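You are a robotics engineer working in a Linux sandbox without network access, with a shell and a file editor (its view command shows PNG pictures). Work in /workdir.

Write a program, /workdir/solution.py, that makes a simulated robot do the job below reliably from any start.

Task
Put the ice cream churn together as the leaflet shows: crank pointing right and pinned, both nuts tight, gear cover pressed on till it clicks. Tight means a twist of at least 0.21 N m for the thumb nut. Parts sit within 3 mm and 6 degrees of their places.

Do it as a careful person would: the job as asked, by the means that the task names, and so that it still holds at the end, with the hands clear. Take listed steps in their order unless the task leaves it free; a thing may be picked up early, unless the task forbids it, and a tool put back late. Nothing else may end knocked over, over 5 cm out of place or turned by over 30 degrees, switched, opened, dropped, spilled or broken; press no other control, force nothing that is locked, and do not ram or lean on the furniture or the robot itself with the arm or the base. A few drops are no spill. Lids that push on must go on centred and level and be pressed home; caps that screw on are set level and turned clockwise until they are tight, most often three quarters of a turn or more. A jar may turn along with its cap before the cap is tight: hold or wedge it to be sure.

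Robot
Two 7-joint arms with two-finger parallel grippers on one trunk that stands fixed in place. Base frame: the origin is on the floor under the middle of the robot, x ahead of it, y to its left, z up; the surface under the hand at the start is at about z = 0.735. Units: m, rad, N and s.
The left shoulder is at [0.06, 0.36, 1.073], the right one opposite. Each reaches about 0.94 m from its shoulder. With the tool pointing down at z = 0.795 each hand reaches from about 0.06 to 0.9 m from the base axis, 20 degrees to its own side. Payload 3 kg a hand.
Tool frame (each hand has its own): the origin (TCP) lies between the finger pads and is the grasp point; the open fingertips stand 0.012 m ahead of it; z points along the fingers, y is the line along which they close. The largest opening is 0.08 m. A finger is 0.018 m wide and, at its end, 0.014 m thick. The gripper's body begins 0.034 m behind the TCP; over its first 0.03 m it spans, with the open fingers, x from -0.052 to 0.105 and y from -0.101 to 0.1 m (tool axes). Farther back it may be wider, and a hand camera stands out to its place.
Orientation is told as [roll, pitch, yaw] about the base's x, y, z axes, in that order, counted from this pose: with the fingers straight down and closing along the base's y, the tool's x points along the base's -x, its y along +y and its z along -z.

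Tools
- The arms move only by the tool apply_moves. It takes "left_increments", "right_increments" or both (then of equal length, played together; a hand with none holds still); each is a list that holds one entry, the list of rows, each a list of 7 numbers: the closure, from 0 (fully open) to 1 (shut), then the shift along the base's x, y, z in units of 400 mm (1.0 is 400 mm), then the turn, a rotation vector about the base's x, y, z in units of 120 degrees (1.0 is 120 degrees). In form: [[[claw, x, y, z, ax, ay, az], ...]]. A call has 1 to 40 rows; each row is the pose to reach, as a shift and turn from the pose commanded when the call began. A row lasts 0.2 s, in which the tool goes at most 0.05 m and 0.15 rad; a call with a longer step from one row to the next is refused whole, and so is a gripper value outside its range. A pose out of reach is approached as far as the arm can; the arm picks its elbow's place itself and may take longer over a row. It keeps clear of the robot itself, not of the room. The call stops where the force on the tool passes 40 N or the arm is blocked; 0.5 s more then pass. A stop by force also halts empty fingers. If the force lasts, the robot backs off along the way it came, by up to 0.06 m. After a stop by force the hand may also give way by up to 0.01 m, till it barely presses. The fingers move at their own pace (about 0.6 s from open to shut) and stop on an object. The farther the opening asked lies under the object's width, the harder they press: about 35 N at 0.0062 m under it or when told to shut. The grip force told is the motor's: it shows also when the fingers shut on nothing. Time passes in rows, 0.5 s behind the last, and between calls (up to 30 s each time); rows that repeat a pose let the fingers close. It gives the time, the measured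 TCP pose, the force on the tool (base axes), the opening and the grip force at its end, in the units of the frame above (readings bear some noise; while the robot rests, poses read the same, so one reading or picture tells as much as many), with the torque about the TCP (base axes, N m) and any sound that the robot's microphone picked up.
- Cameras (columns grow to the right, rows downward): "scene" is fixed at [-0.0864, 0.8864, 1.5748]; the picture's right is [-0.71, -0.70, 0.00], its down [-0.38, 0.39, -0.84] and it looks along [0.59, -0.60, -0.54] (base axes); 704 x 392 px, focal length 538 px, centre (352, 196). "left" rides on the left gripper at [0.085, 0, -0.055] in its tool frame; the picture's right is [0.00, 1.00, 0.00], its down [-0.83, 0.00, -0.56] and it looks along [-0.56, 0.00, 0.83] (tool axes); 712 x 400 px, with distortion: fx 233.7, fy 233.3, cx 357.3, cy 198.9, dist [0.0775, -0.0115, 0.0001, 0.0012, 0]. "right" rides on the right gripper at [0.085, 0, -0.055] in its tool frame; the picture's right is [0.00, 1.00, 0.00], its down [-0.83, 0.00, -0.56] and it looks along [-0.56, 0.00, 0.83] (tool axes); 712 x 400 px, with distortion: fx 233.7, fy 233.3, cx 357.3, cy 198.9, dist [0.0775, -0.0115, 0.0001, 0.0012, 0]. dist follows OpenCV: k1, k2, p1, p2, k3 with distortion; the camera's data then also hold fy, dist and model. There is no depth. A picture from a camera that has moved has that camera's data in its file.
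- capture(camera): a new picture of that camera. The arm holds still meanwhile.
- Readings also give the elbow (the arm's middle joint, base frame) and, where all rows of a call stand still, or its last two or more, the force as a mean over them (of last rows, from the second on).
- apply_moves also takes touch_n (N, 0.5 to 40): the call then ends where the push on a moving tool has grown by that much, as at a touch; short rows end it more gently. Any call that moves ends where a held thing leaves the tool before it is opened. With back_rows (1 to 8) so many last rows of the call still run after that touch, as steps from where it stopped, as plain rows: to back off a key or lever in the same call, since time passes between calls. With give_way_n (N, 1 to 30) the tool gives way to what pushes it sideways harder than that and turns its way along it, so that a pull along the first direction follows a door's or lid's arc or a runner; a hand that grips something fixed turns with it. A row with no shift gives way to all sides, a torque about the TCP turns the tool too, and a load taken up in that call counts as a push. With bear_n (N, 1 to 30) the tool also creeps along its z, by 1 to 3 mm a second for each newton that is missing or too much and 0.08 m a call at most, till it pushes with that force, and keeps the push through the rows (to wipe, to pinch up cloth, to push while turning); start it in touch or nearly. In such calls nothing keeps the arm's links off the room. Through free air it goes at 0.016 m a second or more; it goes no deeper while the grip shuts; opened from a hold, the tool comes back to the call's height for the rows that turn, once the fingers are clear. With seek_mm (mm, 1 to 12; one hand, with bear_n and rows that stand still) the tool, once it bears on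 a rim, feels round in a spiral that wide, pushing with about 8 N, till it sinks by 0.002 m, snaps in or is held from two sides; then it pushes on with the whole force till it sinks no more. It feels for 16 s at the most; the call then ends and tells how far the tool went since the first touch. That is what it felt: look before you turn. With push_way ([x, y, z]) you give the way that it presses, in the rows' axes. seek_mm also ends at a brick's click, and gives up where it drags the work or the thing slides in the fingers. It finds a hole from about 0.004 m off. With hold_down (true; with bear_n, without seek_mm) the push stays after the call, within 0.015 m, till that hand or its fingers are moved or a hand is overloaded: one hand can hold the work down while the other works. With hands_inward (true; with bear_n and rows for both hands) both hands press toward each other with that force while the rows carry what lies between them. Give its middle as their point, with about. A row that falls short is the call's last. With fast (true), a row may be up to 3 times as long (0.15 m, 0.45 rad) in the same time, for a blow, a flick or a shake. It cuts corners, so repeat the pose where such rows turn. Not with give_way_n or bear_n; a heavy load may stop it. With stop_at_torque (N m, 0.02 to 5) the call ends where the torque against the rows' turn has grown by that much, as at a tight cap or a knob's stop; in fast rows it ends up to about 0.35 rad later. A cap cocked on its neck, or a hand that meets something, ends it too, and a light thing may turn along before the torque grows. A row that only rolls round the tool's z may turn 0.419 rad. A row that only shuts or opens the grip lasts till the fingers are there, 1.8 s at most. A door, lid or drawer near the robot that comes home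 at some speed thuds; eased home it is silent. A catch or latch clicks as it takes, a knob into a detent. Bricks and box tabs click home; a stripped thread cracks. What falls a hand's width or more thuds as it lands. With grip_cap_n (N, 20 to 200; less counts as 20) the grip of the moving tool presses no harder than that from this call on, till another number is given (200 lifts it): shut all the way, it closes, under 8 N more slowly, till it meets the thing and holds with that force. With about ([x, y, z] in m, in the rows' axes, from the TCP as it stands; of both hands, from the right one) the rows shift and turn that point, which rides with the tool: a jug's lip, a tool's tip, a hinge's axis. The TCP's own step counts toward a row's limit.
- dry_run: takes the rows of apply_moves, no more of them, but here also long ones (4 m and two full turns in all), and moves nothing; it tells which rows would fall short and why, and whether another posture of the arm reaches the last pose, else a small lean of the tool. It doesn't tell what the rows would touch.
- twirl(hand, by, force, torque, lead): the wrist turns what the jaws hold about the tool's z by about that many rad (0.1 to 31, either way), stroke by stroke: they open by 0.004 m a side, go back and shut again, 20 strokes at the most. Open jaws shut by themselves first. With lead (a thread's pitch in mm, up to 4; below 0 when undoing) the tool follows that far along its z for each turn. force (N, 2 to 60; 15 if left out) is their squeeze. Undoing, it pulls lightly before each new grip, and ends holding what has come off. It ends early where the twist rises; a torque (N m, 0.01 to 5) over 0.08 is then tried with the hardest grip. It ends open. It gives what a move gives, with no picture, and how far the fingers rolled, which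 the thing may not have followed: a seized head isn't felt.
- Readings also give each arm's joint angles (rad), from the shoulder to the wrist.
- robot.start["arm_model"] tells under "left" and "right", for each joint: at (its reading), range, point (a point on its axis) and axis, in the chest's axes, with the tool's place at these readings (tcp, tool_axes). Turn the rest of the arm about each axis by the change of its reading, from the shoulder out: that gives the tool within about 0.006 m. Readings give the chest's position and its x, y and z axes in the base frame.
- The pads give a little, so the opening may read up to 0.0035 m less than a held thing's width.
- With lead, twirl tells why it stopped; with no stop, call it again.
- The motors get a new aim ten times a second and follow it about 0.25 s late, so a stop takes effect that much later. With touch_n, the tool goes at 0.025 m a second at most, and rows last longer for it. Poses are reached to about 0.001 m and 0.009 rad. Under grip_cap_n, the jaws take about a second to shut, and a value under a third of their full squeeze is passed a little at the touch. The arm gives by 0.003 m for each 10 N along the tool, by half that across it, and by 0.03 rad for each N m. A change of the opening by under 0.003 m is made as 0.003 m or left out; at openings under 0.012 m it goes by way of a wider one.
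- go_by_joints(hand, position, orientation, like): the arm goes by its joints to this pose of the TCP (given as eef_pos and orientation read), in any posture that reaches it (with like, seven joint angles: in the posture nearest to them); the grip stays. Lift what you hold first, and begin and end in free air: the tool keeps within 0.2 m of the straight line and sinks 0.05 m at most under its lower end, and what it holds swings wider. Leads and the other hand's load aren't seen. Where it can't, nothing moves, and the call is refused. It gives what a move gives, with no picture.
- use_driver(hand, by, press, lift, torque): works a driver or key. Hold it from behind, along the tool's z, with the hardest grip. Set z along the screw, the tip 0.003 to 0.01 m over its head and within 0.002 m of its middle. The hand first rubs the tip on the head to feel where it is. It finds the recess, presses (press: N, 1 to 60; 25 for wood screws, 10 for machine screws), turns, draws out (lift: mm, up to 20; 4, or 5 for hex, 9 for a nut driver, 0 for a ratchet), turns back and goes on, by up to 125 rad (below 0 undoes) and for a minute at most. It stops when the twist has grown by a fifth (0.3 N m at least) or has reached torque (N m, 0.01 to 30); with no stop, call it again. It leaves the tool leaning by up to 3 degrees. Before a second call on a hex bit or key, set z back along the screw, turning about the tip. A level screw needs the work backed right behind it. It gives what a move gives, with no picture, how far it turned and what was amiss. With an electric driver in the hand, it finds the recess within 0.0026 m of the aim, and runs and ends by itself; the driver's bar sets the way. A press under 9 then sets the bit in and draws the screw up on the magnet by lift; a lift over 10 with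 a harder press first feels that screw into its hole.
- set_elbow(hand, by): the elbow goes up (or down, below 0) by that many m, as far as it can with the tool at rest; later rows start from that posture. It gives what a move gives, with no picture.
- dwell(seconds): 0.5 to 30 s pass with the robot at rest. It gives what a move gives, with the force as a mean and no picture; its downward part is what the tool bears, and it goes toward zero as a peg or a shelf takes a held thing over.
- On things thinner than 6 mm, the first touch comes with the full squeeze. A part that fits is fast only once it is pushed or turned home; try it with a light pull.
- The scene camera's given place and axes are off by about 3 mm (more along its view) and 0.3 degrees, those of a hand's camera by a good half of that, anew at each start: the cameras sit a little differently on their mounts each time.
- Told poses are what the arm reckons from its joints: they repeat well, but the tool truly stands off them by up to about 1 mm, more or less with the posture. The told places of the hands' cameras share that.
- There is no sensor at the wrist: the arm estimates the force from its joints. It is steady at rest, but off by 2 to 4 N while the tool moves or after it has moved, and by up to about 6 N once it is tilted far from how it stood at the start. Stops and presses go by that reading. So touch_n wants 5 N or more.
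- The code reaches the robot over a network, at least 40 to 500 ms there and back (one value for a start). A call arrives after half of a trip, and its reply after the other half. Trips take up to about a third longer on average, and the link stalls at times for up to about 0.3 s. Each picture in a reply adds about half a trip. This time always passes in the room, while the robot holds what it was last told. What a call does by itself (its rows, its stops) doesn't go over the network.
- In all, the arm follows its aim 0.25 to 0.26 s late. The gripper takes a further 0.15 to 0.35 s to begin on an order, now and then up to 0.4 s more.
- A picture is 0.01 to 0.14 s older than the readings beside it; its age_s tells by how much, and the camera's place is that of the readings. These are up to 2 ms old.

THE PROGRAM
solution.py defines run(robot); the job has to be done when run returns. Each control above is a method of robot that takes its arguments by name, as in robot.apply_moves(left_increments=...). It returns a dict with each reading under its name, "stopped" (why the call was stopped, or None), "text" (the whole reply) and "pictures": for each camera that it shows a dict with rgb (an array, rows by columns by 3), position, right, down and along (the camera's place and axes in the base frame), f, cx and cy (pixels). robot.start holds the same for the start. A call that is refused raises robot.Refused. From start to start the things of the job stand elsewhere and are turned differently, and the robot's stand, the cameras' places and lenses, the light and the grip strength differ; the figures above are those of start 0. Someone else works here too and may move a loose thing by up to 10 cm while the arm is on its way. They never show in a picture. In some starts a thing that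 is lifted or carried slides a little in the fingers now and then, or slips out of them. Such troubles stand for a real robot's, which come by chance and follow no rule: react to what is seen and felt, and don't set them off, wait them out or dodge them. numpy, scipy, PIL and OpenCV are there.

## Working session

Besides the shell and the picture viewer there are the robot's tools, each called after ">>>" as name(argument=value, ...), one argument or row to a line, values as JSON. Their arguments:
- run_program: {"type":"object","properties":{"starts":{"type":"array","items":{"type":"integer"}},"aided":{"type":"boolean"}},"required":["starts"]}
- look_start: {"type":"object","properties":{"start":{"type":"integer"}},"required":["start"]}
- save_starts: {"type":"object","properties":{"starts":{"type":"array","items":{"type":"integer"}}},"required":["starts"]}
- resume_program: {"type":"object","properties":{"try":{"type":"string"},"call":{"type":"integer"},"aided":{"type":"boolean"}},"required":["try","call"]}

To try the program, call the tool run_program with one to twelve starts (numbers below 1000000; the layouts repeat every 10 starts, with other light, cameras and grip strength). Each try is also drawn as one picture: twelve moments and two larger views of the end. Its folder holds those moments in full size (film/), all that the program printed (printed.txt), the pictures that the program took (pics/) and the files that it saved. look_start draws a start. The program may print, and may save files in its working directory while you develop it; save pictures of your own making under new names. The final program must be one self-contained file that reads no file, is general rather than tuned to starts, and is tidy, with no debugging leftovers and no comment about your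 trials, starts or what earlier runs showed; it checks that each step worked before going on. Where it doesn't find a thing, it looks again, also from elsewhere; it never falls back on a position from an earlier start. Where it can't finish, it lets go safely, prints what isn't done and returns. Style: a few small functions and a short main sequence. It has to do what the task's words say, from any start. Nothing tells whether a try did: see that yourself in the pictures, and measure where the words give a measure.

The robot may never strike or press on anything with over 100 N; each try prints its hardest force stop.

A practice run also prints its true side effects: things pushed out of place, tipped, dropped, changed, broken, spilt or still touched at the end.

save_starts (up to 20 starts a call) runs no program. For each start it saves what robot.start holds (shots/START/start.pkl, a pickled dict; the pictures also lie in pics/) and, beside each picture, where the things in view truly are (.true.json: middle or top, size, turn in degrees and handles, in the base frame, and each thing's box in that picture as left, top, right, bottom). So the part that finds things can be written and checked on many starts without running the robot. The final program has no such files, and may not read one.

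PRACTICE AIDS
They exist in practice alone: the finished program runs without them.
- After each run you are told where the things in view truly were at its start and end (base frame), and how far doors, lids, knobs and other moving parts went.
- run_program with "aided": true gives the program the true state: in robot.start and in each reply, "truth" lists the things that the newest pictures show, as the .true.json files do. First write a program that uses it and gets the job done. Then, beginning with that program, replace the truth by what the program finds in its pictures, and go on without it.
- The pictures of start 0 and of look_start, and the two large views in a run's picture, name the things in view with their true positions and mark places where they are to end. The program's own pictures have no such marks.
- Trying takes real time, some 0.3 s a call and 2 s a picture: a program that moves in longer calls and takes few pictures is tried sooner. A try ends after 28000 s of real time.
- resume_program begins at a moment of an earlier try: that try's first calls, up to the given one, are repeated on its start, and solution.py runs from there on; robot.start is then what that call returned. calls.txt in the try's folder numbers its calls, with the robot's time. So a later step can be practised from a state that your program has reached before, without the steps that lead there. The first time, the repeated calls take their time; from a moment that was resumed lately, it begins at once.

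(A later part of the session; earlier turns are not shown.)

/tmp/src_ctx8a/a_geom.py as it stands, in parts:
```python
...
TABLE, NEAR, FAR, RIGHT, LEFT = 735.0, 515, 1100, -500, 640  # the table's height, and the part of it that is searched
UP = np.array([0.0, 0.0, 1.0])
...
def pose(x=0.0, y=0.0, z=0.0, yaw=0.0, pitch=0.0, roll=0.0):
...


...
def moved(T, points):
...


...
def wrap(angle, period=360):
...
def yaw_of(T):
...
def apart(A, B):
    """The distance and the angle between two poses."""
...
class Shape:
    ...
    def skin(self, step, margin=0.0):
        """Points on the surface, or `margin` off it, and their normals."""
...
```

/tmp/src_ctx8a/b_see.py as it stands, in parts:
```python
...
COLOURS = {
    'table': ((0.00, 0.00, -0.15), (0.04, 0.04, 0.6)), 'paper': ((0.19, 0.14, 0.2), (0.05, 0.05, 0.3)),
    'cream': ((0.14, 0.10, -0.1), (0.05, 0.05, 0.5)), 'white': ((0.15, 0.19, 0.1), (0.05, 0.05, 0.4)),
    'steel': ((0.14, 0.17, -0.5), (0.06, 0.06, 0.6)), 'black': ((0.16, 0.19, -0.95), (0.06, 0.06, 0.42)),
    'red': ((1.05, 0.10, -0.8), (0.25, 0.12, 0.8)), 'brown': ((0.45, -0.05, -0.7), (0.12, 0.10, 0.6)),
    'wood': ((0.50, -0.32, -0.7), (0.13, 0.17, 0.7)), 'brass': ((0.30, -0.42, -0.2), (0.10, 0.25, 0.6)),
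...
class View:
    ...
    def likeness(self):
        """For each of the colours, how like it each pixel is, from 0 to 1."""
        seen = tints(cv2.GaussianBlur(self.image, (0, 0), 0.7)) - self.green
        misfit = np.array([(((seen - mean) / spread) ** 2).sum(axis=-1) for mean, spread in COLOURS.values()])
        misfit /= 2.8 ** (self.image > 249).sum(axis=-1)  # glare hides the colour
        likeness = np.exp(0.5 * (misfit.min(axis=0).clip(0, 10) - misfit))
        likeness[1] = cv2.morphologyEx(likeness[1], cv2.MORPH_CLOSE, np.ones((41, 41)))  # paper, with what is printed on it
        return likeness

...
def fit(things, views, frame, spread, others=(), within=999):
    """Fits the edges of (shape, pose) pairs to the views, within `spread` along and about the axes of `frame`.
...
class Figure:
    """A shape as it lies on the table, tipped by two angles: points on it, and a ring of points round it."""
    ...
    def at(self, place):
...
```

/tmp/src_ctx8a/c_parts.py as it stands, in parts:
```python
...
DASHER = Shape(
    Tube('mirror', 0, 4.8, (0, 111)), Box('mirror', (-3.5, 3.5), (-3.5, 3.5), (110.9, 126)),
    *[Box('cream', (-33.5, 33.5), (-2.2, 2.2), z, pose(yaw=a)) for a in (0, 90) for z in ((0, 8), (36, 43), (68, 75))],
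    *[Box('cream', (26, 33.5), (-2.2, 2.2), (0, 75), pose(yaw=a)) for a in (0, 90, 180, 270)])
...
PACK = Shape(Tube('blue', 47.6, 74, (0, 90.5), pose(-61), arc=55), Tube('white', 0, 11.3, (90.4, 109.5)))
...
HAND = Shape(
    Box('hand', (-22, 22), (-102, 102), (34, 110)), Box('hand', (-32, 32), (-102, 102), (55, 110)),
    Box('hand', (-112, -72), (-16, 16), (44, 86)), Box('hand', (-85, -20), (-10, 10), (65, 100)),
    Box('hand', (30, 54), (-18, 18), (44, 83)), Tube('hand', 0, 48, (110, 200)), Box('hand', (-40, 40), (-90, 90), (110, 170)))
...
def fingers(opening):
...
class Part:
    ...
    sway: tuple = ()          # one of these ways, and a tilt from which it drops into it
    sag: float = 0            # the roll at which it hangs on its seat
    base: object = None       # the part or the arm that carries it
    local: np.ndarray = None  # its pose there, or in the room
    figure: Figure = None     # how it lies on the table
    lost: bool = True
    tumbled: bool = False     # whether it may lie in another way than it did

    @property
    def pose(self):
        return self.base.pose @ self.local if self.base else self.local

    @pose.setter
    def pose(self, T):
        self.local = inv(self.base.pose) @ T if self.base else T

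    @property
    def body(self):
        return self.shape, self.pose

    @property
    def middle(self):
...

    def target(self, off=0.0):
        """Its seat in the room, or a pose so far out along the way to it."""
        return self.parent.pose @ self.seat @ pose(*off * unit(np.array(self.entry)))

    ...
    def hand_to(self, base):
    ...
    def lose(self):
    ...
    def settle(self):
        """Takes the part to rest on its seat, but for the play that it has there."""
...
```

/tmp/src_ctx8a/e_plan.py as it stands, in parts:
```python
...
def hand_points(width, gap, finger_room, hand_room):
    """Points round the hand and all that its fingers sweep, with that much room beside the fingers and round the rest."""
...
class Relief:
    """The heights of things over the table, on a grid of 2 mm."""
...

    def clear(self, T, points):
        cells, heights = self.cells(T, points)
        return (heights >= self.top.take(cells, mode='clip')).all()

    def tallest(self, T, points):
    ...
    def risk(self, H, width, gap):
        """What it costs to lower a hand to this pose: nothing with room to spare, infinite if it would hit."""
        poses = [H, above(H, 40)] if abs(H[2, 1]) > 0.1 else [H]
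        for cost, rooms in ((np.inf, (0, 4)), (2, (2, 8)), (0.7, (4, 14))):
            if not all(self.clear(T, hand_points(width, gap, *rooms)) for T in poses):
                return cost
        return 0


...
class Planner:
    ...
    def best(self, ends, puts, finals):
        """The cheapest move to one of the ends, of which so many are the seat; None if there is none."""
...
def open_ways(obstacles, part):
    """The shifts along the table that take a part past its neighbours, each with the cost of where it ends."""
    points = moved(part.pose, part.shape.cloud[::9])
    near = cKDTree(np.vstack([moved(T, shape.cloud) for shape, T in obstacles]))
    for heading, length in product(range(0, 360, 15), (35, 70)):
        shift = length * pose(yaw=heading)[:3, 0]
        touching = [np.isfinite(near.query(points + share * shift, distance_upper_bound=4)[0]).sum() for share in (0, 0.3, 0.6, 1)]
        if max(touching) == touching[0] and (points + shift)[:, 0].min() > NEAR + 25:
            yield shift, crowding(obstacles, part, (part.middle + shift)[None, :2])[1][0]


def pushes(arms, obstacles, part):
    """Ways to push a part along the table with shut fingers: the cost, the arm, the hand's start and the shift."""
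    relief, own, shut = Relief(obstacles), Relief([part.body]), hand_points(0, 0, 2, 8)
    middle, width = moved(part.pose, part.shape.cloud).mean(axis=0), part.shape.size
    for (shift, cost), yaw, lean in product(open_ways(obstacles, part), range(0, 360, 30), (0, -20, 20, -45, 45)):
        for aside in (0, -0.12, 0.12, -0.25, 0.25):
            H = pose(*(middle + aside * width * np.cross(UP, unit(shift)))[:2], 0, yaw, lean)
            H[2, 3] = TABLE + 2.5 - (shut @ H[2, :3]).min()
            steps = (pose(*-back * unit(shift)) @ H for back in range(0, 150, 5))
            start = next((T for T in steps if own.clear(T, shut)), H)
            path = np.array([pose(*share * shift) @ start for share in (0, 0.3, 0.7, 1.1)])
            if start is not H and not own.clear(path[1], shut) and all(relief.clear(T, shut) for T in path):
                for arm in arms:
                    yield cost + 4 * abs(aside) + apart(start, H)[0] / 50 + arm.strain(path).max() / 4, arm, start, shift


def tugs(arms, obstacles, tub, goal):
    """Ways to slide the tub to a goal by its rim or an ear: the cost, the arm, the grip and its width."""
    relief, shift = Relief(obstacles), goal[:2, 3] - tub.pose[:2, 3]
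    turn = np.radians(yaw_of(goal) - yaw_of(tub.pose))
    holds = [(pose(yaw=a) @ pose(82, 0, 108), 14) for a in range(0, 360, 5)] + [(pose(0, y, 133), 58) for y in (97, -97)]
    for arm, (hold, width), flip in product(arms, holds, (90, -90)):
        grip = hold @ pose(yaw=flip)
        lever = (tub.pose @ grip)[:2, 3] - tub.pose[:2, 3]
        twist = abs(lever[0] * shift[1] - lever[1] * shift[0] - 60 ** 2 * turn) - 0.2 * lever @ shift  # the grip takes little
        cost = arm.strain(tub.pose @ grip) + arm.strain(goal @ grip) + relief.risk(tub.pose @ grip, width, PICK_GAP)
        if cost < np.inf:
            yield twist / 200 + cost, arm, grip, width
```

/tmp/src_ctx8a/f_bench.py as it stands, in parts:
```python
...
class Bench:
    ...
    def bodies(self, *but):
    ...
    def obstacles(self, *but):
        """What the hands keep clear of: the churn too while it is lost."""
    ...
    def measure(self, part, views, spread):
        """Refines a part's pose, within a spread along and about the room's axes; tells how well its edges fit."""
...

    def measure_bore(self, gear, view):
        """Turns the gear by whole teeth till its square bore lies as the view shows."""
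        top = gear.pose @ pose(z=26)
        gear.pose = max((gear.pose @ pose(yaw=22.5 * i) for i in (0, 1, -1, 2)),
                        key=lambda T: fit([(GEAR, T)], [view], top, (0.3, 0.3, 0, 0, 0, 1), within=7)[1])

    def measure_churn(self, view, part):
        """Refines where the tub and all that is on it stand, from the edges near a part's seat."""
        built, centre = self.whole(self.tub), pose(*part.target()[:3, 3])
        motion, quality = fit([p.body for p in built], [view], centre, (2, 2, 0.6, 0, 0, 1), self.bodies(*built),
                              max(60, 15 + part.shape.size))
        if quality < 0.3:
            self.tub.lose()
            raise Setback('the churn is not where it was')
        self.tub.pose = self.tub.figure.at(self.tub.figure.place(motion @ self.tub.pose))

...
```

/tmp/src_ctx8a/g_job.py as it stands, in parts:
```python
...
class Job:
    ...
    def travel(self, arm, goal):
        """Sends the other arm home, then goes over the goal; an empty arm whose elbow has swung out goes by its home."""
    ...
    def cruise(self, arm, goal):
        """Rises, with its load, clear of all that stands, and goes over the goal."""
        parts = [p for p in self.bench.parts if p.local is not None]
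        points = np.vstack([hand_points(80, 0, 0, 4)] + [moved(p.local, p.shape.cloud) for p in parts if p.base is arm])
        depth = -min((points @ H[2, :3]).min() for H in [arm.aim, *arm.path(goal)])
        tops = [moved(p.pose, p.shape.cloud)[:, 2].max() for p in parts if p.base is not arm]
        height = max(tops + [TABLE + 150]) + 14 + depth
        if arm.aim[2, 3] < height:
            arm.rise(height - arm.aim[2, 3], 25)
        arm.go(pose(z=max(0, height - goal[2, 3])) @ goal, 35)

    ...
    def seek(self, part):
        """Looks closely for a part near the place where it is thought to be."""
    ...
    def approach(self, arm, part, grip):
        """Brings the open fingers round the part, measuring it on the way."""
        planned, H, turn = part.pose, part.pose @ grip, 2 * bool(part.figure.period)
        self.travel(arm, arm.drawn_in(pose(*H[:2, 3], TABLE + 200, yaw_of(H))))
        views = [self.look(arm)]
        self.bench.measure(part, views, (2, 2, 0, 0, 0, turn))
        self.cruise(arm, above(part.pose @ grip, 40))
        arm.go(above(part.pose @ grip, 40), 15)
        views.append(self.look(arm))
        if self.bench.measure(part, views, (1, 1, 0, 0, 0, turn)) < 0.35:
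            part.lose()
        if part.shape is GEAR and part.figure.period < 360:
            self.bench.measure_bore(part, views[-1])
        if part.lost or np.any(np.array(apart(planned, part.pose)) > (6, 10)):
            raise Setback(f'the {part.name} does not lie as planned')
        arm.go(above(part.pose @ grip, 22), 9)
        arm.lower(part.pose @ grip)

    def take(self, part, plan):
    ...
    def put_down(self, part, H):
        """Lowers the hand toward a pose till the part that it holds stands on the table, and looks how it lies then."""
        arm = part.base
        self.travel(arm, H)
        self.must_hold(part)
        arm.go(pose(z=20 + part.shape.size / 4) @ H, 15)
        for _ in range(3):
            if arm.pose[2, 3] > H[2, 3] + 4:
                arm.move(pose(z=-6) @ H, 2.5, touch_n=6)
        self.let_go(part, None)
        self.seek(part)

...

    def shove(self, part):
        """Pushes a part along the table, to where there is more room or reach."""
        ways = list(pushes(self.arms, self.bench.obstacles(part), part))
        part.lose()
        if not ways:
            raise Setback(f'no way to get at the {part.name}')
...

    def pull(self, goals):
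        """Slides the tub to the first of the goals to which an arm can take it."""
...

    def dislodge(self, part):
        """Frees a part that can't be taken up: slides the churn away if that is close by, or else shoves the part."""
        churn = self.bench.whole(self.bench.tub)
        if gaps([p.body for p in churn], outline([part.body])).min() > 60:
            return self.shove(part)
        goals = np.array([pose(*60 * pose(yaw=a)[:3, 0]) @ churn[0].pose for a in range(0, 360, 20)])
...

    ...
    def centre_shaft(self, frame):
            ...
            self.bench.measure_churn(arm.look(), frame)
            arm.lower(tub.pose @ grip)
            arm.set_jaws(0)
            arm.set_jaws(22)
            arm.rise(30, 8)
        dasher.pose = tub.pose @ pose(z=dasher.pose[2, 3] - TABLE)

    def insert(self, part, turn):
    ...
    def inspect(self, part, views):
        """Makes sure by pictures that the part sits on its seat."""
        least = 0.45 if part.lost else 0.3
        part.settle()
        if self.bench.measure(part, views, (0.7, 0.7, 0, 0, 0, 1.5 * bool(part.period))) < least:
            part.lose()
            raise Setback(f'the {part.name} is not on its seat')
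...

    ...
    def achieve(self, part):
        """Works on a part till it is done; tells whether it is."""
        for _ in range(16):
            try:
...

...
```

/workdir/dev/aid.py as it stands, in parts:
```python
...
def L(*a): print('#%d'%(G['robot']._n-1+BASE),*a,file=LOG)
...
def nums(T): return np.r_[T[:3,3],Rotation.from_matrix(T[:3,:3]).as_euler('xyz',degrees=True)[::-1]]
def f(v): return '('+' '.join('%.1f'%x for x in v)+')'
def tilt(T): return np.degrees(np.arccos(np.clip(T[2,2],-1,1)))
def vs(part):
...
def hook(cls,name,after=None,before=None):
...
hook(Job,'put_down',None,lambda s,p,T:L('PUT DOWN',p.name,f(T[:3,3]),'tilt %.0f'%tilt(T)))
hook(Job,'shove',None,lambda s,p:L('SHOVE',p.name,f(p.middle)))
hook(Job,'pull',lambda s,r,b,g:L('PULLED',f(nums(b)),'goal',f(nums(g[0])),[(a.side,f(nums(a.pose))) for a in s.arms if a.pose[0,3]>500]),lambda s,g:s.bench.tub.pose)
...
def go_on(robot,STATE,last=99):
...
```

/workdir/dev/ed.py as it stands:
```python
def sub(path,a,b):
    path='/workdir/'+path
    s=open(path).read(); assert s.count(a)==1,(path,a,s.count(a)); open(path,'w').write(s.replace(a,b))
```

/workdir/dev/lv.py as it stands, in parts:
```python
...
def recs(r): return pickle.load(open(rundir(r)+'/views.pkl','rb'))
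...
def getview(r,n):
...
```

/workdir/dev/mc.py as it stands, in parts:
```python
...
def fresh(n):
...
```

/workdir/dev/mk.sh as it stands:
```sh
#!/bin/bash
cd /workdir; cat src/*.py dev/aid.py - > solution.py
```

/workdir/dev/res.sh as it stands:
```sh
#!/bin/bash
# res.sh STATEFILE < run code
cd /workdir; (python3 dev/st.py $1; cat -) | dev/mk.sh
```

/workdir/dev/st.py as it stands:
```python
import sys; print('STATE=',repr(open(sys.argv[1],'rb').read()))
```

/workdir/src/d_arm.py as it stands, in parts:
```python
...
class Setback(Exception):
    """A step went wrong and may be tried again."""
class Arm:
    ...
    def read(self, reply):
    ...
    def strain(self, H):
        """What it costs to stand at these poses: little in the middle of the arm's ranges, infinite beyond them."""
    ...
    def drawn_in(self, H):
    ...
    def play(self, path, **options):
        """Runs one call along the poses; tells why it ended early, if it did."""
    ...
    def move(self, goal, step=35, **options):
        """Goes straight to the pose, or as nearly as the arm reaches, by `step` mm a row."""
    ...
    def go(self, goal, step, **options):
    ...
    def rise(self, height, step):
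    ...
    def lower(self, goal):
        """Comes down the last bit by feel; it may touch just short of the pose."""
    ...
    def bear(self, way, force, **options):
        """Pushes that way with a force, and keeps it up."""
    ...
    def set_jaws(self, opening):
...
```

```bash
cd /workdir; export OMP_NUM_THREADS=1 OPENBLAS_NUM_THREADS=1; cp src/b_see.py /tmp/b_see_pre.py; cat > /tmp/e3.py <<'EOF'
exec(open('/workdir/dev/ed.py').read())
sub('src/b_see.py',"""        misfit = np.array([(((seen - mean) / spread) ** 2).sum(axis=-1) for mean, spread in COLOURS.values()])
        misfit /= 2.8 ** (self.image > 249).sum(axis=-1)  # glare hides the colour
""","""        glare = self.image > 249
        pale = glare[..., 1] & ~glare[..., 0]  # too green for the camera to show
        seen[pale] += seen[pale, :2].min(axis=1, keepdims=True).clip(0, 0.15) * [-1, -1, 1]
        misfit = np.array([(((seen - mean) / spread) ** 2).sum(axis=-1) for mean, spread in COLOURS.values()])
        misfit /= 2.8 ** glare.sum(axis=-1)
""")
EOF
python3 /tmp/e3.py; python3 dev/sc.py 0 047_start53 047_start50;  python3 dev/sc.py 275 047_start50 047_start56 047_start59; python3 dev/sc.py 320 047_start50 047_start56 047_start59; cp src/b_see.py /tmp/b_see_post.py; cp /tmp/b_see_pre.py src/b_see.py; echo pre; python3 dev/sc.py 320 047_start50 047_start56 047_start59;  cp /tmp/b_see_post.py src/b_see.py
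```

```text
start53 tub 0.37 fram 0.62 pack 0.69 pack 0.64 dash 0.47 can 0.70 lid 0.81 cran 0.70 cove 0.47 gear 0.81 nut 0.65 nut 0.75 pin 0.50
start50 tub 0.40 fram 0.63 pack 0.59 pack 0.66 dash 0.49 can 0.57 lid 0.81 cran 0.70 cove 0.59 gear 0.79 nut 0.79 nut 0.80 pin 0.58
start50 tub 0.36 fram 0.62 pack 0.56 pack 0.68 dash 0.51 can 0.52 lid 0.73 cran 0.65 cove 0.60 gear 0.69 nut 0.41 nut 0.42 pin 0.51
start56 tub 0.31 fram 0.66 pack 0.68 pack 0.68 dash 0.49 can 0.64 lid 0.66 cran 0.63 cove 0.44 gear 0.80 nut 0.57 nut 0.67 pin 0.47
start59 tub 0.43 fram 0.67 pack 0.70 pack 0.71 dash 0.50 can 0.58 lid 0.81 cran 0.70 cove 0.54 gear 0.79 nut 0.68 nut 0.75 pin 0.46
start50 tub 0.13 fram 0.38 pack 0.43 pack 0.59 dash 0.15 can 0.11 lid 0.53 cran 0.18 cove -0.14 gear 0.50 nut 0.33 nut 0.45 pin 0.25
start56 tub 0.08 fram 0.30 pack 0.40 pack 0.43 dash 0.27 can -0.04 lid 0.42 cran 0.08 cove -0.21 gear 0.54 nut 0.42 nut 0.42 pin 0.30
start59 tub 0.10 fram 0.32 pack 0.36 pack 0.46 dash 0.21 can -0.20 lid 0.33 cran 0.08 cove -0.22 gear 0.47 nut 0.49 nut 0.40 pin 0.27
pre
start50 tub 0.13 fram 0.38 pack 0.43 pack 0.59 dash 0.15 can 0.11 lid 0.53 cran 0.18 cove -0.14 gear 0.50 nut 0.33 nut 0.45 pin 0.25
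start56 tub 0.08 fram 0.30 pack 0.40 pack 0.43 dash 0.27 can -0.04 lid 0.41 cran 0.08 cove -0.21 gear 0.54 nut 0.42 nut 0.41 pin 0.30
start59 tub 0.10 fram 0.32 pack 0.36 pack 0.46 dash 0.21 can -0.20 lid 0.33 cran 0.08 cove -0.22 gear 0.47 nut 0.49 nut 0.40 pin 0.27
```

```bash
cd /workdir; cat dev/slips.py | head -30; python3 dev/slips.py 2>/dev/null | tail -50 | cut -c1-200; python3 dev/near.py 047 | grep -v "low q: \[\]" | grep -v "SHOVE\|LOST" | cut -c1-170
```

```text
import glob,re,numpy as np
for d in sorted(glob.glob('/workdir/runs/*')):
    try: L=open(d+'/log.txt').read().split('\n')
    except: continue
    take=None
    for i,l in enumerate(L):
        m=re.search(r'take (\w+) \w+ \(([^)]*)\)',l)
        if m: take=(m.group(1),np.array(m.group(2).split(),float))
        if 'left the tool' in l and 'RECOVER' not in l and take:
            p=np.array(re.search(r'\(([^)]*)\)',l).group(1).split(),float); w=re.search(r' w(\S+)',l).group(1)
            nxt=next((x for x in L[i:] if re.search('find %s (near|wide \()'%take[0],x)),''); m=re.search(r'\(([^)]*)\) yaw (\S+) tilt (\S+)',nxt)
            land=np.array(m.group(1).split(),float) if m else None
            print(d[-12:].lstrip('s/n'),take[0],'up %.0f side %.0f w%s'%(p[2]-take[1][2],np.linalg.norm(p[:2]-take[1][:2]),w),'heard' in l, 'moved %.0f tilt %s'%(np.linalg.norm(land[:2]-p[:2]),m.group(3)) if m else '?')
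025_start1 dasher up 164 side 1 w0.0 True ?
025_start1 pack up 25 side 0 w0.0 False ?
025_start3 nut up 164 side 114 w0.0 True ?
025_start3 pack up 24 side 1 w0.0 False ?
025_start3 nut up 98 side 1 w0.0 False ?
025_start3 crank up 134 side 1 w0.0 False ?
025_start5 lid up 25 side 1 w0.0 False ?
025_start5 gear up 167 side 217 w0.0 True ?
025_start5 crank up 167 side 2 w0.0 True ?
033_start3 nut up 26 side 0 w0.0 False moved 1 tilt 0
033_start5 nut up 120 side 1 w0.0 False moved 1 tilt 0
038_start18 nut up 165 side 1 w0.0 True moved 5 tilt 0
038_start18 can up 25 side 0 w25.9 False moved 2 tilt 0
038_start18 pack up 91 side 0 w0.0 False moved 47 tilt 90
038_start7 nut up 25 side 1 w0.0 False moved 1 tilt 0
038_start7 frame up 103 side 1 w0.0 False moved 5 tilt 0
038_start7 crank up 123 side 1 w0.0 False moved 92 tilt 0
041_start1 dasher up 72 side 1 w0.0 False moved 13 tilt 0
041_start1 pack up 115 side 1 w0.0 False moved 23 tilt 0
041_start3 nut up 166 side 369 w0.0 True moved 64 tilt 90
047_start52 pack up 163 side 159 w0.0 True moved 76 tilt 90
047_start54 pack up 164 side 174 w0.0 True moved 49 tilt 90
047_start54 pack up 115 side 0 w0.0 False moved 49 tilt 90
047_start55 frame up 125 side 0 w0.0 False moved 4 tilt 0
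047_start57 dasher up 165 side 47 w0.0 True moved 47 tilt 0
047_start57 dasher up 165 side 361 w0.0 False ?
047_start59 can up 67 side 237 w65.9 False ?
047_start50 tries: can1(0.61) dasher1(0.68) lid1(0.52) pack2(0.57) frame1(0.71) nut2(0.59) gear1(0.67) cover1(0.45) crank1(0.56) pin1(0.64)
   twirls: | 19 19 T0 | 17 17 T2
   in frame [' (-0.2 -0.4 -0.2 -0.3 -0.6 0.0)']
047_start51 tries: can1(0.61) dasher1(0.71) lid1(0.60) pack2(0.54) frame1(0.69) nut2(0.59) gear1(0.70) cover1(0.49) crank1(0.67) pin1(0.63)
   twirls: | 19 19 T7 | 17 17 12 T7
   in frame [' (0.6 0.3 0.8 -0.1 -1.3 -0.3)']
      #268 RECOVER the gear does not lie as planned
047_start52 tries: can1(0.60) dasher1(0.70) lid1(0.55) pack1(0.54)
   twirls: 
   in frame []
      #20 PUT DOWN nut (625.0 225.0 750.0) tilt 0
      #114 PUT DOWN pack (834.9 549.9 839.0) tilt 6
      #116 RECOVER stopped in row 5 (left hand): the held thing left the tool; the commanded pose is now the measure
047_start53 tries: can1(0.61)
   low q: [('#195', 'dasher', '0.12'), ('#238', 'dasher', '0.12'), ('#280', 'dasher', '0.13'), ('#325', 'dasher', '0.12')]
   twirls: 
   in frame []
      #34 PUT DOWN nut (675.0 550.0 750.0) tilt 0
      #195 RECOVER the dasher is not on its seat
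      #238 RECOVER the dasher is not on its seat
      #280 RECOVER the dasher is not on its seat
      #325 RECOVER the dasher is not on its seat
047_start54 tries: can1(0.61) dasher1(0.70) lid1(0.63) pack1(0.56)
   twirls: 
   in frame []
      #130 RECOVER stopped in row 12 (left hand): the held thing left the tool; the commanded pose is now the measur
      #208 PUT DOWN pack (730.6 249.3 756.0) tilt 0
      #238 PUT DOWN pack (779.3 275.0 841.4) tilt 48
      #271 RECOVER stopped in row 4 (left hand): the held thing left the tool; the commanded pose is now the measure
047_start55 tries: can1(0.61) dasher1(0.63) lid1(0.64) pack2(0.55) frame2(0.53) nut2(0.55) gear1(0.61) cover1(0.36) crank1(0.63) pin1(0.69)
   low q: [('#333', 'nut', '0.45'), ('#388', 'cover', '0.47')]
   twirls: | 19 19 T6 | 17 17 T3
   in frame [' (-0.8 -0.4 -0.6 -0.4 -0.5 -0.3)']
      #20 PUT DOWN nut (599.7 200.2 750.0) tilt 6
      #199 RECOVER stopped in row 5 (right hand): the held thing left the tool; the commanded pose is now the measur
047_start56 tries: can1(0.64) dasher1(0.67) lid1(0.60) pack2(0.53) frame5(0.69) nut2(0.61) gear1(0.65) cover1(0.54) crank1(0.54) pin1(0.60)
   twirls: | 19 19 T0 | 17 17 T2
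   in frame [' (-0.2 0.9 -0.9 0.6 0.5 -0.2)']
      #292 RECOVER the gear does not lie as planned
047_start57 tries: can1(0.61)
   low q: [('#167', 'dasher', '0.41'), ('#201', 'dasher', '0.41'), ('#234', 'dasher', '0.41'), ('#269', 'dasher', '0.40')]
   twirls: 
   in frame []
      #20 PUT DOWN nut (600.0 225.0 750.0) tilt 0
      #94 RECOVER stopped in row 2 (left hand): the held thing left the tool; the commanded pose is now the measured
      #128 RECOVER stopped in row 11 (left hand): the held thing left the tool; the commanded pose is now the measur
      #167 RECOVER the dasher is not on its seat
      #201 RECOVER the dasher is not on its seat
      #234 RECOVER the dasher is not on its seat
      #269 RECOVER the dasher is not on its seat
047_start58 tries: can1(0.63) dasher1(0.75) lid1(0.59) pack2(0.54) frame1(0.59) nut2(0.62) gear1(0.59) cover1(0.52) crank1(0.47) pin1(0.63)
   low q: [('#336', 'cover', '0.47')]
   twirls: | 19 19 T0 | 17 17 6 7
   in frame [' (-0.1 -0.6 -0.7 0.0 -0.8 -0.1)']
      #20 PUT DOWN nut (600.0 225.0 750.0) tilt 0
047_start59 tries: can1(0.33) dasher1(0.72) lid1(0.60) pack2(0.57) frame3(0.59) nut2(0.54) gear1(0.61) cover1(0.42) crank1(0.59) pin1(0.52)
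   low q: [('#384', 'cover', '0.41')]
   twirls: | 19 T18 7 T0 | 17 17 T4
   in frame [' (-0.3 0.2 -0.6 -0.1 -0.6 -0.3)']
      #20 PUT DOWN nut (599.4 225.0 749.9) tilt 12
      #77 RECOVER the can has slipped
      #342 RECOVER the gear does not lie as planned
```

```bash
cd /workdir; cat dev/mc.py; cat dev/drop.py | head -40; ls runs/047_start52/state_* | tr '\n' ' '
```

```text
# random landings after a slip, ideal execution: python3 dev/mc.py seed0 seed1 [names]
exec(open('/workdir/dev/p1.py').read().split("if __name__")[0])
from copy import deepcopy
BASE={}
def fresh(n):
    if n not in BASE:
        job=bench_of(n); BASE[n]=(job,[p.local for p in job.bench.parts])
    job,Ts=BASE[n]
    for p,T in zip(job.bench.parts,Ts): p.base,p.local,p.lost,p.figure=None,T,False,Figure(p.shape,p.period,0,0)
    return job
def lie(p,T):
    T,rest=min(((U,r) for U in T@p.turns() for r in p.rests),key=lambda x:np.linalg.norm(pose(pitch=x[1][0],roll=x[1][1])[2,:3]-x[0][2,:3]))
    p.figure=F=Figure(p.shape,p.period,*rest)
    ax=T[:3,2]; yaw=F.place(T)[2] if p.period or abs(ax[2])>0.99 else np.degrees(np.arctan2(ax[1],ax[0]))
    p.base=None; p.local=F.at([*moved(T,p.shape.middle)[:2],yaw])
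def case(seed,names=None):
    rng=np.random.default_rng(seed); job=fresh(40+seed%10); B=job.bench
    k=rng.choice([i for i,p in enumerate(B.parts) if i and (not names or p.name in names)]); p=B.parts[k]
    for q in B.parts[1:k]: q.lost=True; q.settle()
    others=B.obstacles(p); start=p.middle[:2]; rest=p.rests[rng.integers(len(p.rests))] if p is not B.pin else SIDE
    F=Figure(p.shape,p.period,*rest); along=rng.uniform(0,1)*(rng.random()<0.3)
    for _ in range(300):
        xy=start+along*(WORK_SPOT[:2,3]-start)+rng.normal(size=2)*rng.choice([20,50]); T=F.at([*xy,rng.uniform(0,360)]); pts=moved(T,p.shape.cloud[::3])
        if xy[0]>540 and np.linalg.norm(xy-WORK_SPOT[:2,3])>90 and all(s.distance(moved(inv(U),pts)).min()>0.5 for s,U in others): break
        along*=0.98
    p.local,p.figure=T,F
    return job,p,'%d %s %s (%.0f %.0f %.0f) tub %.0f'%(seed,p.name,rest,*F.place(T),np.linalg.norm(xy-WORK_SPOT[:2,3]))
def play(job,p,limit=8):
    out=[]
    def take(part,plan): out.append('%s%s %.0f/%.0f>%.0f/%.0f t%.0f'%('' if part is p else '['+part.name+']',plan.arm.side[0],*nums(part.pose@plan.grip)[4:],*nums(plan.end@plan.grip)[4:],tilt(plan.end))); job.plan=plan; return plan
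    job.centre_shaft=lambda p:0; job.take=take; job.put_down=lambda part,*a:lie(part,job.plan.end); job.insert=lambda *a:0; job.let_go=lambda *a:0; job.inspect=lambda *a:True
    def pull(goals):
        for g in goals:
            o=sorted(tugs(job.arms,job.bench.obstacles(),job.bench.tub,g),key=itemgetter(0))
            if o: out.append('PULL %s %s w%d'%(g[:2,3].round(),o[0][1].side,o[0][3])); job.bench.tub.local=g; return
        raise Setback('no pull')
    job.pull=pull
    def shove(part):
        obstacles=job.bench.obstacles(part)
        t=time.time(); cost, arm, start, shift = min(pushes(job.arms, obstacles, part), key=itemgetter(0), default=[np.inf] * 4)
        if cost==np.inf: raise Setback('no push')
        out.append('SHOVE %s %s lean %.0f back %.0f (%.0fs)'%('' if part is p else part.name,shift[:2].round(),nums(start)[4],np.linalg.norm(start[:2,3]-part.middle[:2]),time.time()-t)); part.local=pose(*shift)@part.local
    job.shove=shove
    for a in job.arms: a.look=lambda:0
    for _ in range(limit):
        try:
            if job.mount(p): return out,True
        except Setback as e: return out+[str(e)],False
    return out+['LOOP'],False
if __name__=='__main__':
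    for seed in range(int(sys.argv[1]),int(sys.argv[2])) if sys.argv[1]!='-' else map(int,sys.argv[2].split(',')):
        t=time.time(); job,p,txt=case(seed,sys.argv[3] if len(sys.argv)>3 else None); out,ok=play(job,p)
        print('ok  ' if ok else 'FAIL',txt,'|',', '.join(out),'%.0fs'%(time.time()-t),flush=True)
def lay(job,part,rest,tilts=(0,-18,-30)):
    B=job.bench
    for _ in range(3):
        try:
            G['part']=part; G['job']=job; job.survey()
            P=Planner(job.arms,part,Relief(B.obstacles(part)))
            places=np.array([T@pose(yaw=yaw) for T,c in B.free_spots(part) for yaw in range(0,360,30) if T[0,3]>620])
            for tilt in tilts:
                R=part.shape.resting(rest[0]+tilt,rest[1]) if not rest[1] else part.shape.resting(*rest)
                ends=places@R; plan=P.best(ends,P.stances(ends,PICK_GAP)+np.random.default_rng(0).uniform(0,3,(len(ends),1,1)),0)
                if plan: break
            else:
                L('LAID no plan',part.name,rest); return
            job.take(part,plan); job.put_down(part,plan.end); L('LAID',part.name,rest,tilt)
            return
        except Setback as e:
            L('lay failed',e); job.recover()
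def lays(robot,spec):
    job=Job(robot); B=job.bench
    job.achieve(B.tub)
    for i,rest in spec: lay(job,B.parts[i],rest)
    for part in B.parts[1:]:
        if not job.achieve(part): print('Not done',part.name); break
    job.park()
runs/047_start52/state_0.pkl runs/047_start52/state_10.pkl runs/047_start52/state_104.pkl runs/047_start52/state_117.pkl runs/047_start52/state_141.pkl runs/047_start52/state_163.pkl runs/047_start52/state_185.pkl runs/047_start52/state_204.pkl runs/047_start52/state_223.pkl runs/047_start52/state_242.pkl runs/047_start52/state_261.pkl runs/047_start52/state_280.pkl runs/047_start52/state_299.pkl runs/047_start52/state_318.pkl runs/047_start52/state_337.pkl runs/047_start52/state_356.pkl runs/047_start52/state_375.pkl runs/047_start52/state_39.pkl runs/047_start52/state_394.pkl runs/047_start52/state_413.pkl runs/047_start52/state_432.pkl runs/047_start52/state_451.pkl runs/047_start52/state_470.pkl runs/047_start52/state_51.pkl runs/047_start52/state_60.pkl runs/047_start52/state_82.pkl 
```

```bash
cd /workdir; cat > /tmp/e4.py <<'EOF'
exec(open('/workdir/dev/ed.py').read())
e='src/e_plan.py'; g='src/g_job.py'
sub(e,"""    def clear(self, T, points):
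        cells, heights = self.cells(T, points)
        return (heights >= self.top.take(cells, mode='clip')).all()
""","""    def clearance(self, T, points):
        \"\"\"How far the points could sink.\"\"\"
        cells, heights = self.cells(T, points)
        return (heights - self.top.take(cells, mode='clip')).min()
""")
sub(e,"""            if not all(self.clear(T, hand_points(width, gap, *rooms)) for T in poses):""","""            if any(self.clearance(T, hand_points(width, gap, *rooms)) < 0 for T in poses):""")
sub(e,"product(range(0, 360, 15), (35, 70))","product(range(0, 360, 15), (35, 70, 110))")
a=open('/workdir/'+e).read(); i=a.index("def pushes("); j=a.index("def tugs(")
open('/workdir/'+e,'w').write(a[:i]+'''def presses(arms, part):
    """Ways to press on a part near its middle with shut fingers: the cost, the arm and the hand's pose."""
    own, hand, shut = Relief([part.body]), HAND.skin(7, 4)[0], fingers(0).cloud
    tips, middle = shut[shut[:, 2] < -4], moved(part.pose, part.shape.cloud).mean(axis=0)
    for share, yaw, lean in product((0, -0.1, 0.1, -0.2, 0.2), range(0, 360, 30), range(-48, 49, 12)):
        H = pose(*(middle + share * part.shape.size * part.pose[:3, 2])[:2], 0, yaw, lean) @ pose(z=12)
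        H[2, 3] -= own.clearance(H, tips)
        if moved(H, tips)[:, 2].min() > TABLE + 3 and min(own.clearance(H, shut), own.clearance(H, hand)) > -1:
            yield from ((10 * abs(share) + arm.strain(H) / 4, arm, H) for arm in arms if arm.strain(H) < np.inf)


def drags(arms, obstacles, part):
    """Ways to slide a part along the table under a fingertip: the cost, the arm, the hand's start and the shift."""
    relief, starts = Relief(obstacles), sorted(presses(arms, part), key=itemgetter(0))
    for (shift, cost), (more, arm, H) in product(open_ways(obstacles, part), starts[:60]):
        path = np.array([pose(*share * shift) @ H for share in (0, 0.3, 0.7, 1)])
        if arm.strain(path).max() < np.inf and all(relief.clearance(T, hand_points(0, 0, 2, 8)) > 0 for T in path):
            yield cost + more, arm, H, shift


'''+a[j:])
a=open('/workdir/'+g).read(); i=a.index("    def shove(self"); j=a.index("    def pull(self")
open('/workdir/'+g,'w').write(a[:i]+'''    def drag(self, part):
        """Presses on a part and slides it along the table, to where there is more room or reach."""
        ways = list(drags(self.arms, self.bench.obstacles(part), part))
        part.lose()
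        if not ways:
            raise Setback(f'no way to get at the {part.name}')
        _, arm, start, shift = min(ways, key=itemgetter(0))
        arm.opening = 3
        self.travel(arm, start)
        arm.go(pose(z=25) @ start, 15)
        arm.move(pose(z=-8) @ start, 3, touch_n=6)
        arm.bear(-UP, 12)
        arm.move(pose(*shift) @ arm.pose, 5, bear_n=12, push_way=[0, 0, -1])
        arm.aim = arm.pose
        arm.rise(30, 8)
        part.pose = pose(*shift) @ part.pose
        self.seek(part)

'''+a[j:])
sub(g,"return self.shove(part)","return self.drag(part)")
sub(g,"or else shoves the part.","or else drags the part.")
sub('dev/aid.py',"hook(Job,'shove',None,lambda s,p:L('SHOVE',p.name,f(p.middle)))","hook(Job,'drag',None,lambda s,p:L('SHOVE',p.name,f(p.middle),'yaw %.0f tilt %.0f'%(yaw_of(p.pose),tilt(p.pose))))\nhook(Arm,'move',lambda s,r,b,g,*a,**k:L('  DRAGGED',s.side,f(nums(b)),'->',f(nums(s.pose)),'F',f(s.force)) if 'bear_n' in k else 0,lambda s,*a,**k:s.pose)")
sub('dev/mc.py',"min(pushes(job","min(drags(job")
sub('dev/mc.py',"job.shove=shove","job.drag=shove")
sub('dev/mc.py',"job.insert=lambda *a:0;","job.insert=lambda *a:True;")
EOF
python3 /tmp/e4.py; grep -n "\.clear(" src/*.py; export OMP_NUM_THREADS=1 OPENBLAS_NUM_THREADS=1; cat > /tmp/dr.py <<'EOF'
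exec(open('/workdir/dev/mc.py').read().split("if __name__=='__main__':\n    for seed")[0])
job=fresh(42); B=job.bench
for q in B.parts[1:5]: q.lost=True; q.settle()
p=B.parts[5]
for rest in ((90,0),(-90,0)):
  for place in ((903,516,-2),(851,266,24),(880,330,90),(851,266,204)):
    p.figure=Figure(PACK,360,*rest); p.local=p.figure.at(place); p.base=None
    t=time.time(); w=sorted(drags(job.arms,B.obstacles(p),p),key=itemgetter(0))
    print(rest,place,'axis',p.pose[:3,2],len(w),*[('%.1f'%x[0],x[1].side,nums(x[2]),x[3]) for x in w[:1]],'%.0fs'%(time.time()-t))
EOF
python3 /tmp/dr.py
```

```text
(90, 0) (903, 516, -2) axis [ 1. -0.  0.] 2115 ('0.3', 'left', array([889.4, 516.1, 779.3,   0. , -36. ,   0. ]), array([-110.,    0.,    0.])) 2s
(90, 0) (851, 266, 24) axis [0.9 0.4 0. ] 892 ('0.4', 'left', array([842.5, 263.2, 778.3,   0. , -12. ,   0. ]), array([-77.8,  77.8,   0. ])) 2s
(90, 0) (880, 330, 90) axis [0. 1. 0.] 1917 ('0.2', 'left', array([875.2, 323.4, 777.2,   0. , -24. ,   0. ]), array([-106.3,   28.5,    0. ])) 2s
(90, 0) (851, 266, 204) axis [-0.9 -0.4  0. ] 969 ('0.4', 'left', array([854.5, 268.8, 778.5,   0. , -12. ,   0. ]), array([-77.8,  77.8,   0. ])) 2s
(-90, 0) (903, 516, -2) axis [-1.  0.  0.] 1695 ('0.3', 'left', array([902.5, 515.7, 796.7,   0. , -36. ,   0. ]), array([-110.,    0.,    0.])) 2s
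(-90, 0) (851, 266, 24) axis [-0.9 -0.4  0. ] 950 ('0.4', 'left', array([854.6, 268.6, 795.1,   0. , -12. ,   0. ]), array([-77.8,  77.8,   0. ])) 2s
(-90, 0) (880, 330, 90) axis [-0. -1.  0.] 1562 ('0.2', 'left', array([875.2, 336.6, 795.7,   0. , -24. ,   0. ]), array([-106.3,   28.5,    0. ])) 2s
(-90, 0) (851, 266, 204) axis [0.9 0.4 0. ] 912 ('0.4', 'left', array([842.4, 263.4, 795.1,   0. , -12. ,   0. ]), array([-77.8,  77.8,   0. ])) 2s
```

```bash
cd /workdir; bash dev/res.sh runs/047_start52/state_185.pkl <<'EOF'
def run(robot): go_on(robot,STATE,6)
EOF
```

```text
(no output)
```

>>> resume_program(
  try="047_start52",
  call=185,
  aided=true,
)

```text
start 52: the program ran to its end; ended at 544 s after 76 calls; force stops 0; side effects: none; picture: runs/048_start52/film.png
truly, at the start (base frame, m): churn tub middle [0.826, 0.109, 0.809], turned -95.0 degrees; cream can middle [0.848, 0.301, 0.784], turned -90.0 degrees; churn dasher middle [0.842, 0.451, 0.799], turned -92.0 degrees; can lid middle [0.745, 0.285, 0.746], turned -90.0 degrees; freezer pack middle [0.762, 0.405, 0.79], turned -92.0 degrees; freezer pack middle [0.68, 0.405, 0.79], turned -91.0 degrees; gear frame middle [0.872, -0.189, 0.745], turned -72.0 degrees; drive gear middle [0.716, -0.272, 0.748], turned -94.0 degrees; churn crank middle [0.677, -0.15, 0.747], turned -107.0 degrees; crank pin middle [0.625, -0.065, 0.753], turned -90.0 degrees; thumb nut middle [0.589, 0.329, 0.744], turned -111.0 degrees; thumb nut middle [0.642, 0.127, 0.744], turned -63.0 degrees; gear cover middle [0.641, -0.278, 0.747], turned -60.0 degrees
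truly, at the end (base frame, m): churn tub middle [0.725, 0.083, 0.809], turned -90.0 degrees; cream can middle [0.726, 0.083, 0.798], turned -132.0 degrees; churn dasher middle [0.726, 0.083, 0.817], turned -90.0 degrees; can lid middle [0.726, 0.084, 0.851], turned -25.0 degrees; freezer pack middle [0.674, 0.084, 0.804], turned 90.0 degrees; freezer pack middle [0.776, 0.084, 0.804], turned -89.0 degrees; gear frame middle [0.872, -0.189, 0.745], turned -72.0 degrees; drive gear middle [0.716, -0.272, 0.748], turned -94.0 degrees; churn crank middle [0.677, -0.15, 0.747], turned -107.0 degrees; crank pin middle [0.625, -0.065, 0.753], turned -90.0 degrees; thumb nut middle [0.589, 0.329, 0.744], turned -111.0 degrees; thumb nut middle [0.627, 0.225, 0.744], turned -34.0 degrees; gear cover middle [0.641, -0.278, 0.747], turned -60.0 degrees
```

```bash
cd /workdir; cut -c1-190 runs/048_start52/log.txt | head -60
```

```text
#185 ===== pack t=393 cpu 6
#185 SHOVE pack (903.1 515.9 758.2) yaw -2 tilt 90
#189     l (889.8 516.3 778.9 -0.2 -36.0 -0.0) F (-2.3 -1.8 -0.2) w3.1 TOUCH 
#191   DRAGGED left (890.6 516.6 778.6 -0.3 -36.5 0.2) -> (781.9 516.4 778.8 -0.4 -36.7 0.2) F (0.7 -1.7 11.4)
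#196   OFFSET (-2.3 -0.5 -8.7)
#204 find pack near (794.4 516.0 758.2) yaw -2 tilt 90 true-est (0.6 -1.0 -0.2) yaw 0 tilt 90/90
#204 take pack left (844.8 514.6 756.5 -1.5 -6.0 0.0) -> (725.2 431.4 756.5 -60.0 -6.0 -0.0) cpu 23
#207   meas pack q0.75 d (0.0 -0.2 -0.0 0.0) true-est (0.6 -0.9 -0.2) yaw 0 tilt 90/90
#210   meas pack q0.56 d (0.0 0.3 -0.7 -0.0) true-est (1.3 -1.0 -0.2) yaw 0 tilt 90/90
#214   took w22.3
#214 PUT DOWN pack (725.2 431.4 756.5) tilt 6
#218     l (725.9 430.2 840.9 -60.0 -5.8 -0.1) F (-0.1 -0.6 -2.5) w22.4 TOUCH 
#219     l (725.6 430.6 841.0 -60.0 -5.8 -0.1) F (0.0 -0.7 -2.1) w22.4 TOUCH 
#220     l (725.5 431.0 840.9 -60.0 -5.8 -0.1) F (0.8 -1.0 -3.2) w22.4 TOUCH 
#235 find pack near (697.9 476.6 789.8) yaw -64 tilt 0 true-est (0.1 -0.6 0.2) yaw 0 tilt 0/0
#235 take pack left (702.3 467.4 839.0 -64.2 0.0 0.0) -> (663.9 84.0 853.0 -179.8 0.0 0.0) cpu 28
#238   meas pack q0.67 d (0.0 0.1 0.0 -0.1) true-est (-0.0 -0.6 0.2) yaw 0 tilt 0/0
#241   meas pack q0.61 d (-0.1 -0.0 0.0 -0.0) true-est (0.0 -0.7 0.2) yaw 0 tilt 0/0
#245   took w22.4
#249   held pack q0.55 d (-0.1 -0.0 -0.3 -0.1 -0.0 0.0) true-est (0.0 -0.1 0.9) yaw -0 tilt 0/0
#249   churn d (0.3 -0.4 0.0) true-est (-0.2 -0.8 -0.2) yaw -0
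#252     l (664.3 83.7 853.3 -179.4 0.0 0.2) F (0.3 -0.7 -1.4) w22.4 TOUCH 
#253   in pack (-0.2 0.3 -0.5 -0.0 -0.1 0.1)
#257   meas pack q0.66 d (-0.5 -0.2 0.0 0.0) true-est (-0.3 -0.3 0.2) yaw -0 tilt 0/0
```

```bash
cd /workdir; cat > /tmp/e5.py <<'EOF'
exec(open('/workdir/dev/ed.py').read())
e='src/e_plan.py'; g='src/g_job.py'; f='src/f_bench.py'; c='src/c_parts.py'
sub(e,"if moved(H, tips)[:, 2].min() > TABLE + 3 and min(","if 3 < moved(H, tips)[:, 2].min() - TABLE < 80 and min(")
sub(e,'"""Ways to press on a part near its middle','"""Ways to press on a low part near its middle')
sub(c,"""    def target(self, off=0.0):""","""    @property
    def droop(self):
        \"\"\"How far below the TCP it would hang if it swung between the pads that hold it.\"\"\"
        return np.linalg.norm(moved(self.local, self.shape.cloud)[:, ::2], axis=1).max()

    def target(self, off=0.0):""")
sub(g,"""        points = np.vstack([hand_points(80, 0, 0, 4)] + [moved(p.local, p.shape.cloud) for p in parts if p.base is arm])
        depth = -min((points @ H[2, :3]).min() for H in [arm.aim, *arm.path(goal)])
        tops = [moved(p.pose, p.shape.cloud)[:, 2].max() for p in parts if p.base is not arm]
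        height = max(tops + [TABLE + 150]) + 14 + depth
""","""        held = [p for p in parts if p.base is arm]
        points = np.vstack([hand_points(80, 0, 0, 4)] + [moved(p.local, p.shape.cloud) for p in held])
        depths = [-(points @ H[2, :3]).min() for H in [arm.aim, *arm.path(goal)]]
        depths += [p.droop for p in held if p.pose[2, 2] < 0.9]
        tops = [moved(p.pose, p.shape.cloud)[:, 2].max() for p in parts if p not in held]
        height = max(tops + [TABLE + 150]) + 14 + max(depths)
""")
sub(g,"arm.go(pose(z=20 + part.shape.size / 4) @ H, 15)","arm.go(pose(z=max(20, TABLE + part.droop + 12 - H[2, 3])) @ H, 15)")
a=open('/workdir/'+f).read(); i=a.index("    def measure_bore(self"); j=a.index("    def measure_churn(self")
open('/workdir/'+f,'w').write(a[:i]+'''    def measure_turn(self, part, views, yaws, within):
        """Turns a part by that one of the angles at which its edges within a distance of its top fit best."""
        top, others = part.pose @ pose(z=part.shape.high[2]), self.bodies(part)
        part.pose = max((part.pose @ pose(yaw=a) for a in yaws),
                        key=lambda T: fit([(part.shape, T)], views, top, (0.3, 0.3, 0, 0, 0, 1), others, within)[1])

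'''+a[j:])
sub(g,"self.bench.measure_bore(part, views[-1])","self.bench.measure_turn(part, views[-1:], (0, 22.5, -22.5, 45), 7)  # its square bore, by whole teeth")
sub(g,"""        least = 0.45 if part.lost else 0.3
        part.settle()
        if self.bench.measure(part, views, (0.7, 0.7, 0, 0, 0, 1.5 * bool(part.period))) < least:
""","""        dropped = part.lost
        part.settle()
        if dropped and part.shape is DASHER:
            self.bench.measure_turn(part, views, range(-45, 45, 3), 70)
        if self.bench.measure(part, views, (0.7, 0.7, 0, 0, 0, 1.5 * bool(part.period))) < (0.45 if dropped else 0.3):
""")
sub(g,"""        \"\"\"Pinches the dasher's shaft into the tub's middle, so that the frame won't come to rest on its shoulder.\"\"\"""","""        \"\"\"Pinches the dasher's shaft square and into the tub's middle, so that the frame won't rest on its shoulder.\"\"\"""")
sub(g,"""            arm.lower(tub.pose @ grip)
            arm.set_jaws(0)
            arm.set_jaws(22)
            arm.rise(30, 8)
        dasher.pose = tub.pose @ pose(z=dasher.pose[2, 3] - TABLE)
""","""            arm.lower(tub.pose @ pose(yaw=wrap(yaw_of(dasher.pose) - yaw_of(tub.pose), 90)) @ grip)
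            arm.set_jaws(0)
            arm.go(tub.pose @ grip, 4)
            arm.set_jaws(22)
            arm.rise(30, 8)
            dasher.pose = tub.pose @ pose(z=dasher.pose[2, 3] - TABLE)
""")
sub(g,"for _ in range(16):","for _ in range(20):")
open('/workdir/dev/aid.py','a').write('''def stage_drops(robot,p=0.45,most=None,over_tub=0.0,only=None):
    rng=np.random.default_rng(int(robot.start['pictures']['scene']['rgb'].sum())%100003); old=Job.cruise; count={}
    def cruise(s,arm,goal):
        held=[q for q in s.bench.parts if q.base is arm]
        if held and not count.get(('t',id(s.taken_at),G['robot']._n//8)) and apart(arm.aim,s.taken_at)[0]<30 and count.get(held[0],0)<(most or {}).get(held[0].name,1) and (not only or held[0].name in only) and rng.random()<p:
            q=held[0]; count[q]=count.get(q,0)+1; along=rng.random()<0.55; up=165 if along else rng.uniform(80,165)
            arm.rise(s.taken_at[2,3]+up-arm.aim[2,3],25); path=[arm.aim]
            if along:
                top=pose(z=max(0,arm.aim[2,3]-goal[2,3]))@goal; path=[arm.drawn_in(H) for H in arm.path(top)]
                if rng.random()>=over_tub: path=[H for H in path if np.linalg.norm(H[:2,3]-s.bench.tub.pose[:2,3])>165] or [arm.aim]; k=rng.integers(len(path))
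                else: k=max(0,len(path)-1-rng.integers(4))
                if k: arm.go(path[k-1],35)
                path=path[k:k+2]
            arm.opening=min(80,arm.width+10); arm.play(path+[path[-1]]*2); L('STAGED DROP',q.name,f(nums(path[0])),'up %.0f'%up); arm.set_jaws(0)
            G['limit']=G.get('limit',4); raise Setback('staged %d'%sum(count.values()))
        old(s,arm,goal)
    Job.cruise=cruise
''')
EOF
python3 /tmp/e5.py; export OMP_NUM_THREADS=1 OPENBLAS_NUM_THREADS=1; cat > /tmp/d57.py <<'EOF'
exec(open('/workdir/dev/lv.py').read())
def bench_at(v):
    B=Bench()
    for p,(a,T,lost,b) in zip(B.parts,v.parts):
        p.local,p.lost=T,lost
        if T is not None and not lost: p.figure=Figure(p.shape,p.period,0,0)
    return B
for r,lo,hi in (('047_start57',157,167),('047_start57',191,201),('047_start53',185,195)):
    ns=[x[0] for x in recs(r) if lo<x[0]<=hi]; vs=[getview(r,n) for n in ns]; B=bench_at(vs[-1]); d=B.dasher
    B.parts[1].hand_to(B.tub); B.parts[1].local=B.parts[1].seat; d.lost=True; d.settle(); t=time.time()
    B.measure_turn(d,vs,range(-45,45,3),70); q=B.measure(d,vs,(0.7,0.7,0,0,0,1.5)); print(r,ns,nums(d.pose),nums(B.tub.pose)[3],q,time.time()-t)
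EOF
python3 /tmp/d57.py
```

```text
047_start57 [161, 164, 167] [725.7  84.6 753.   14.6   0.    0. ] 3.086378398925901 0.5992288664582718 8.024104595184326
047_start57 [195, 198, 201] [725.7  84.5 753.   14.5   0.    0. ] 3.086378398925901 0.5876489823427343 8.037248849868774
047_start53 [189, 192, 195] [726.7  80.7 753.   11.6   0.    0. ] -3.268865441556288 0.11562442102318163 8.082271337509155
```

```bash
cd /workdir; rm -rf /tmp/src_ctx8b; cp -r src /tmp/src_ctx8b; bash dev/mk.sh <<'EOF'
_run=run
def run(robot): stage_drops(robot,0.45); _run(robot)
EOF
python3 -c "import ast;ast.parse(open('solution.py').read())"
```

```text
(no output)
```

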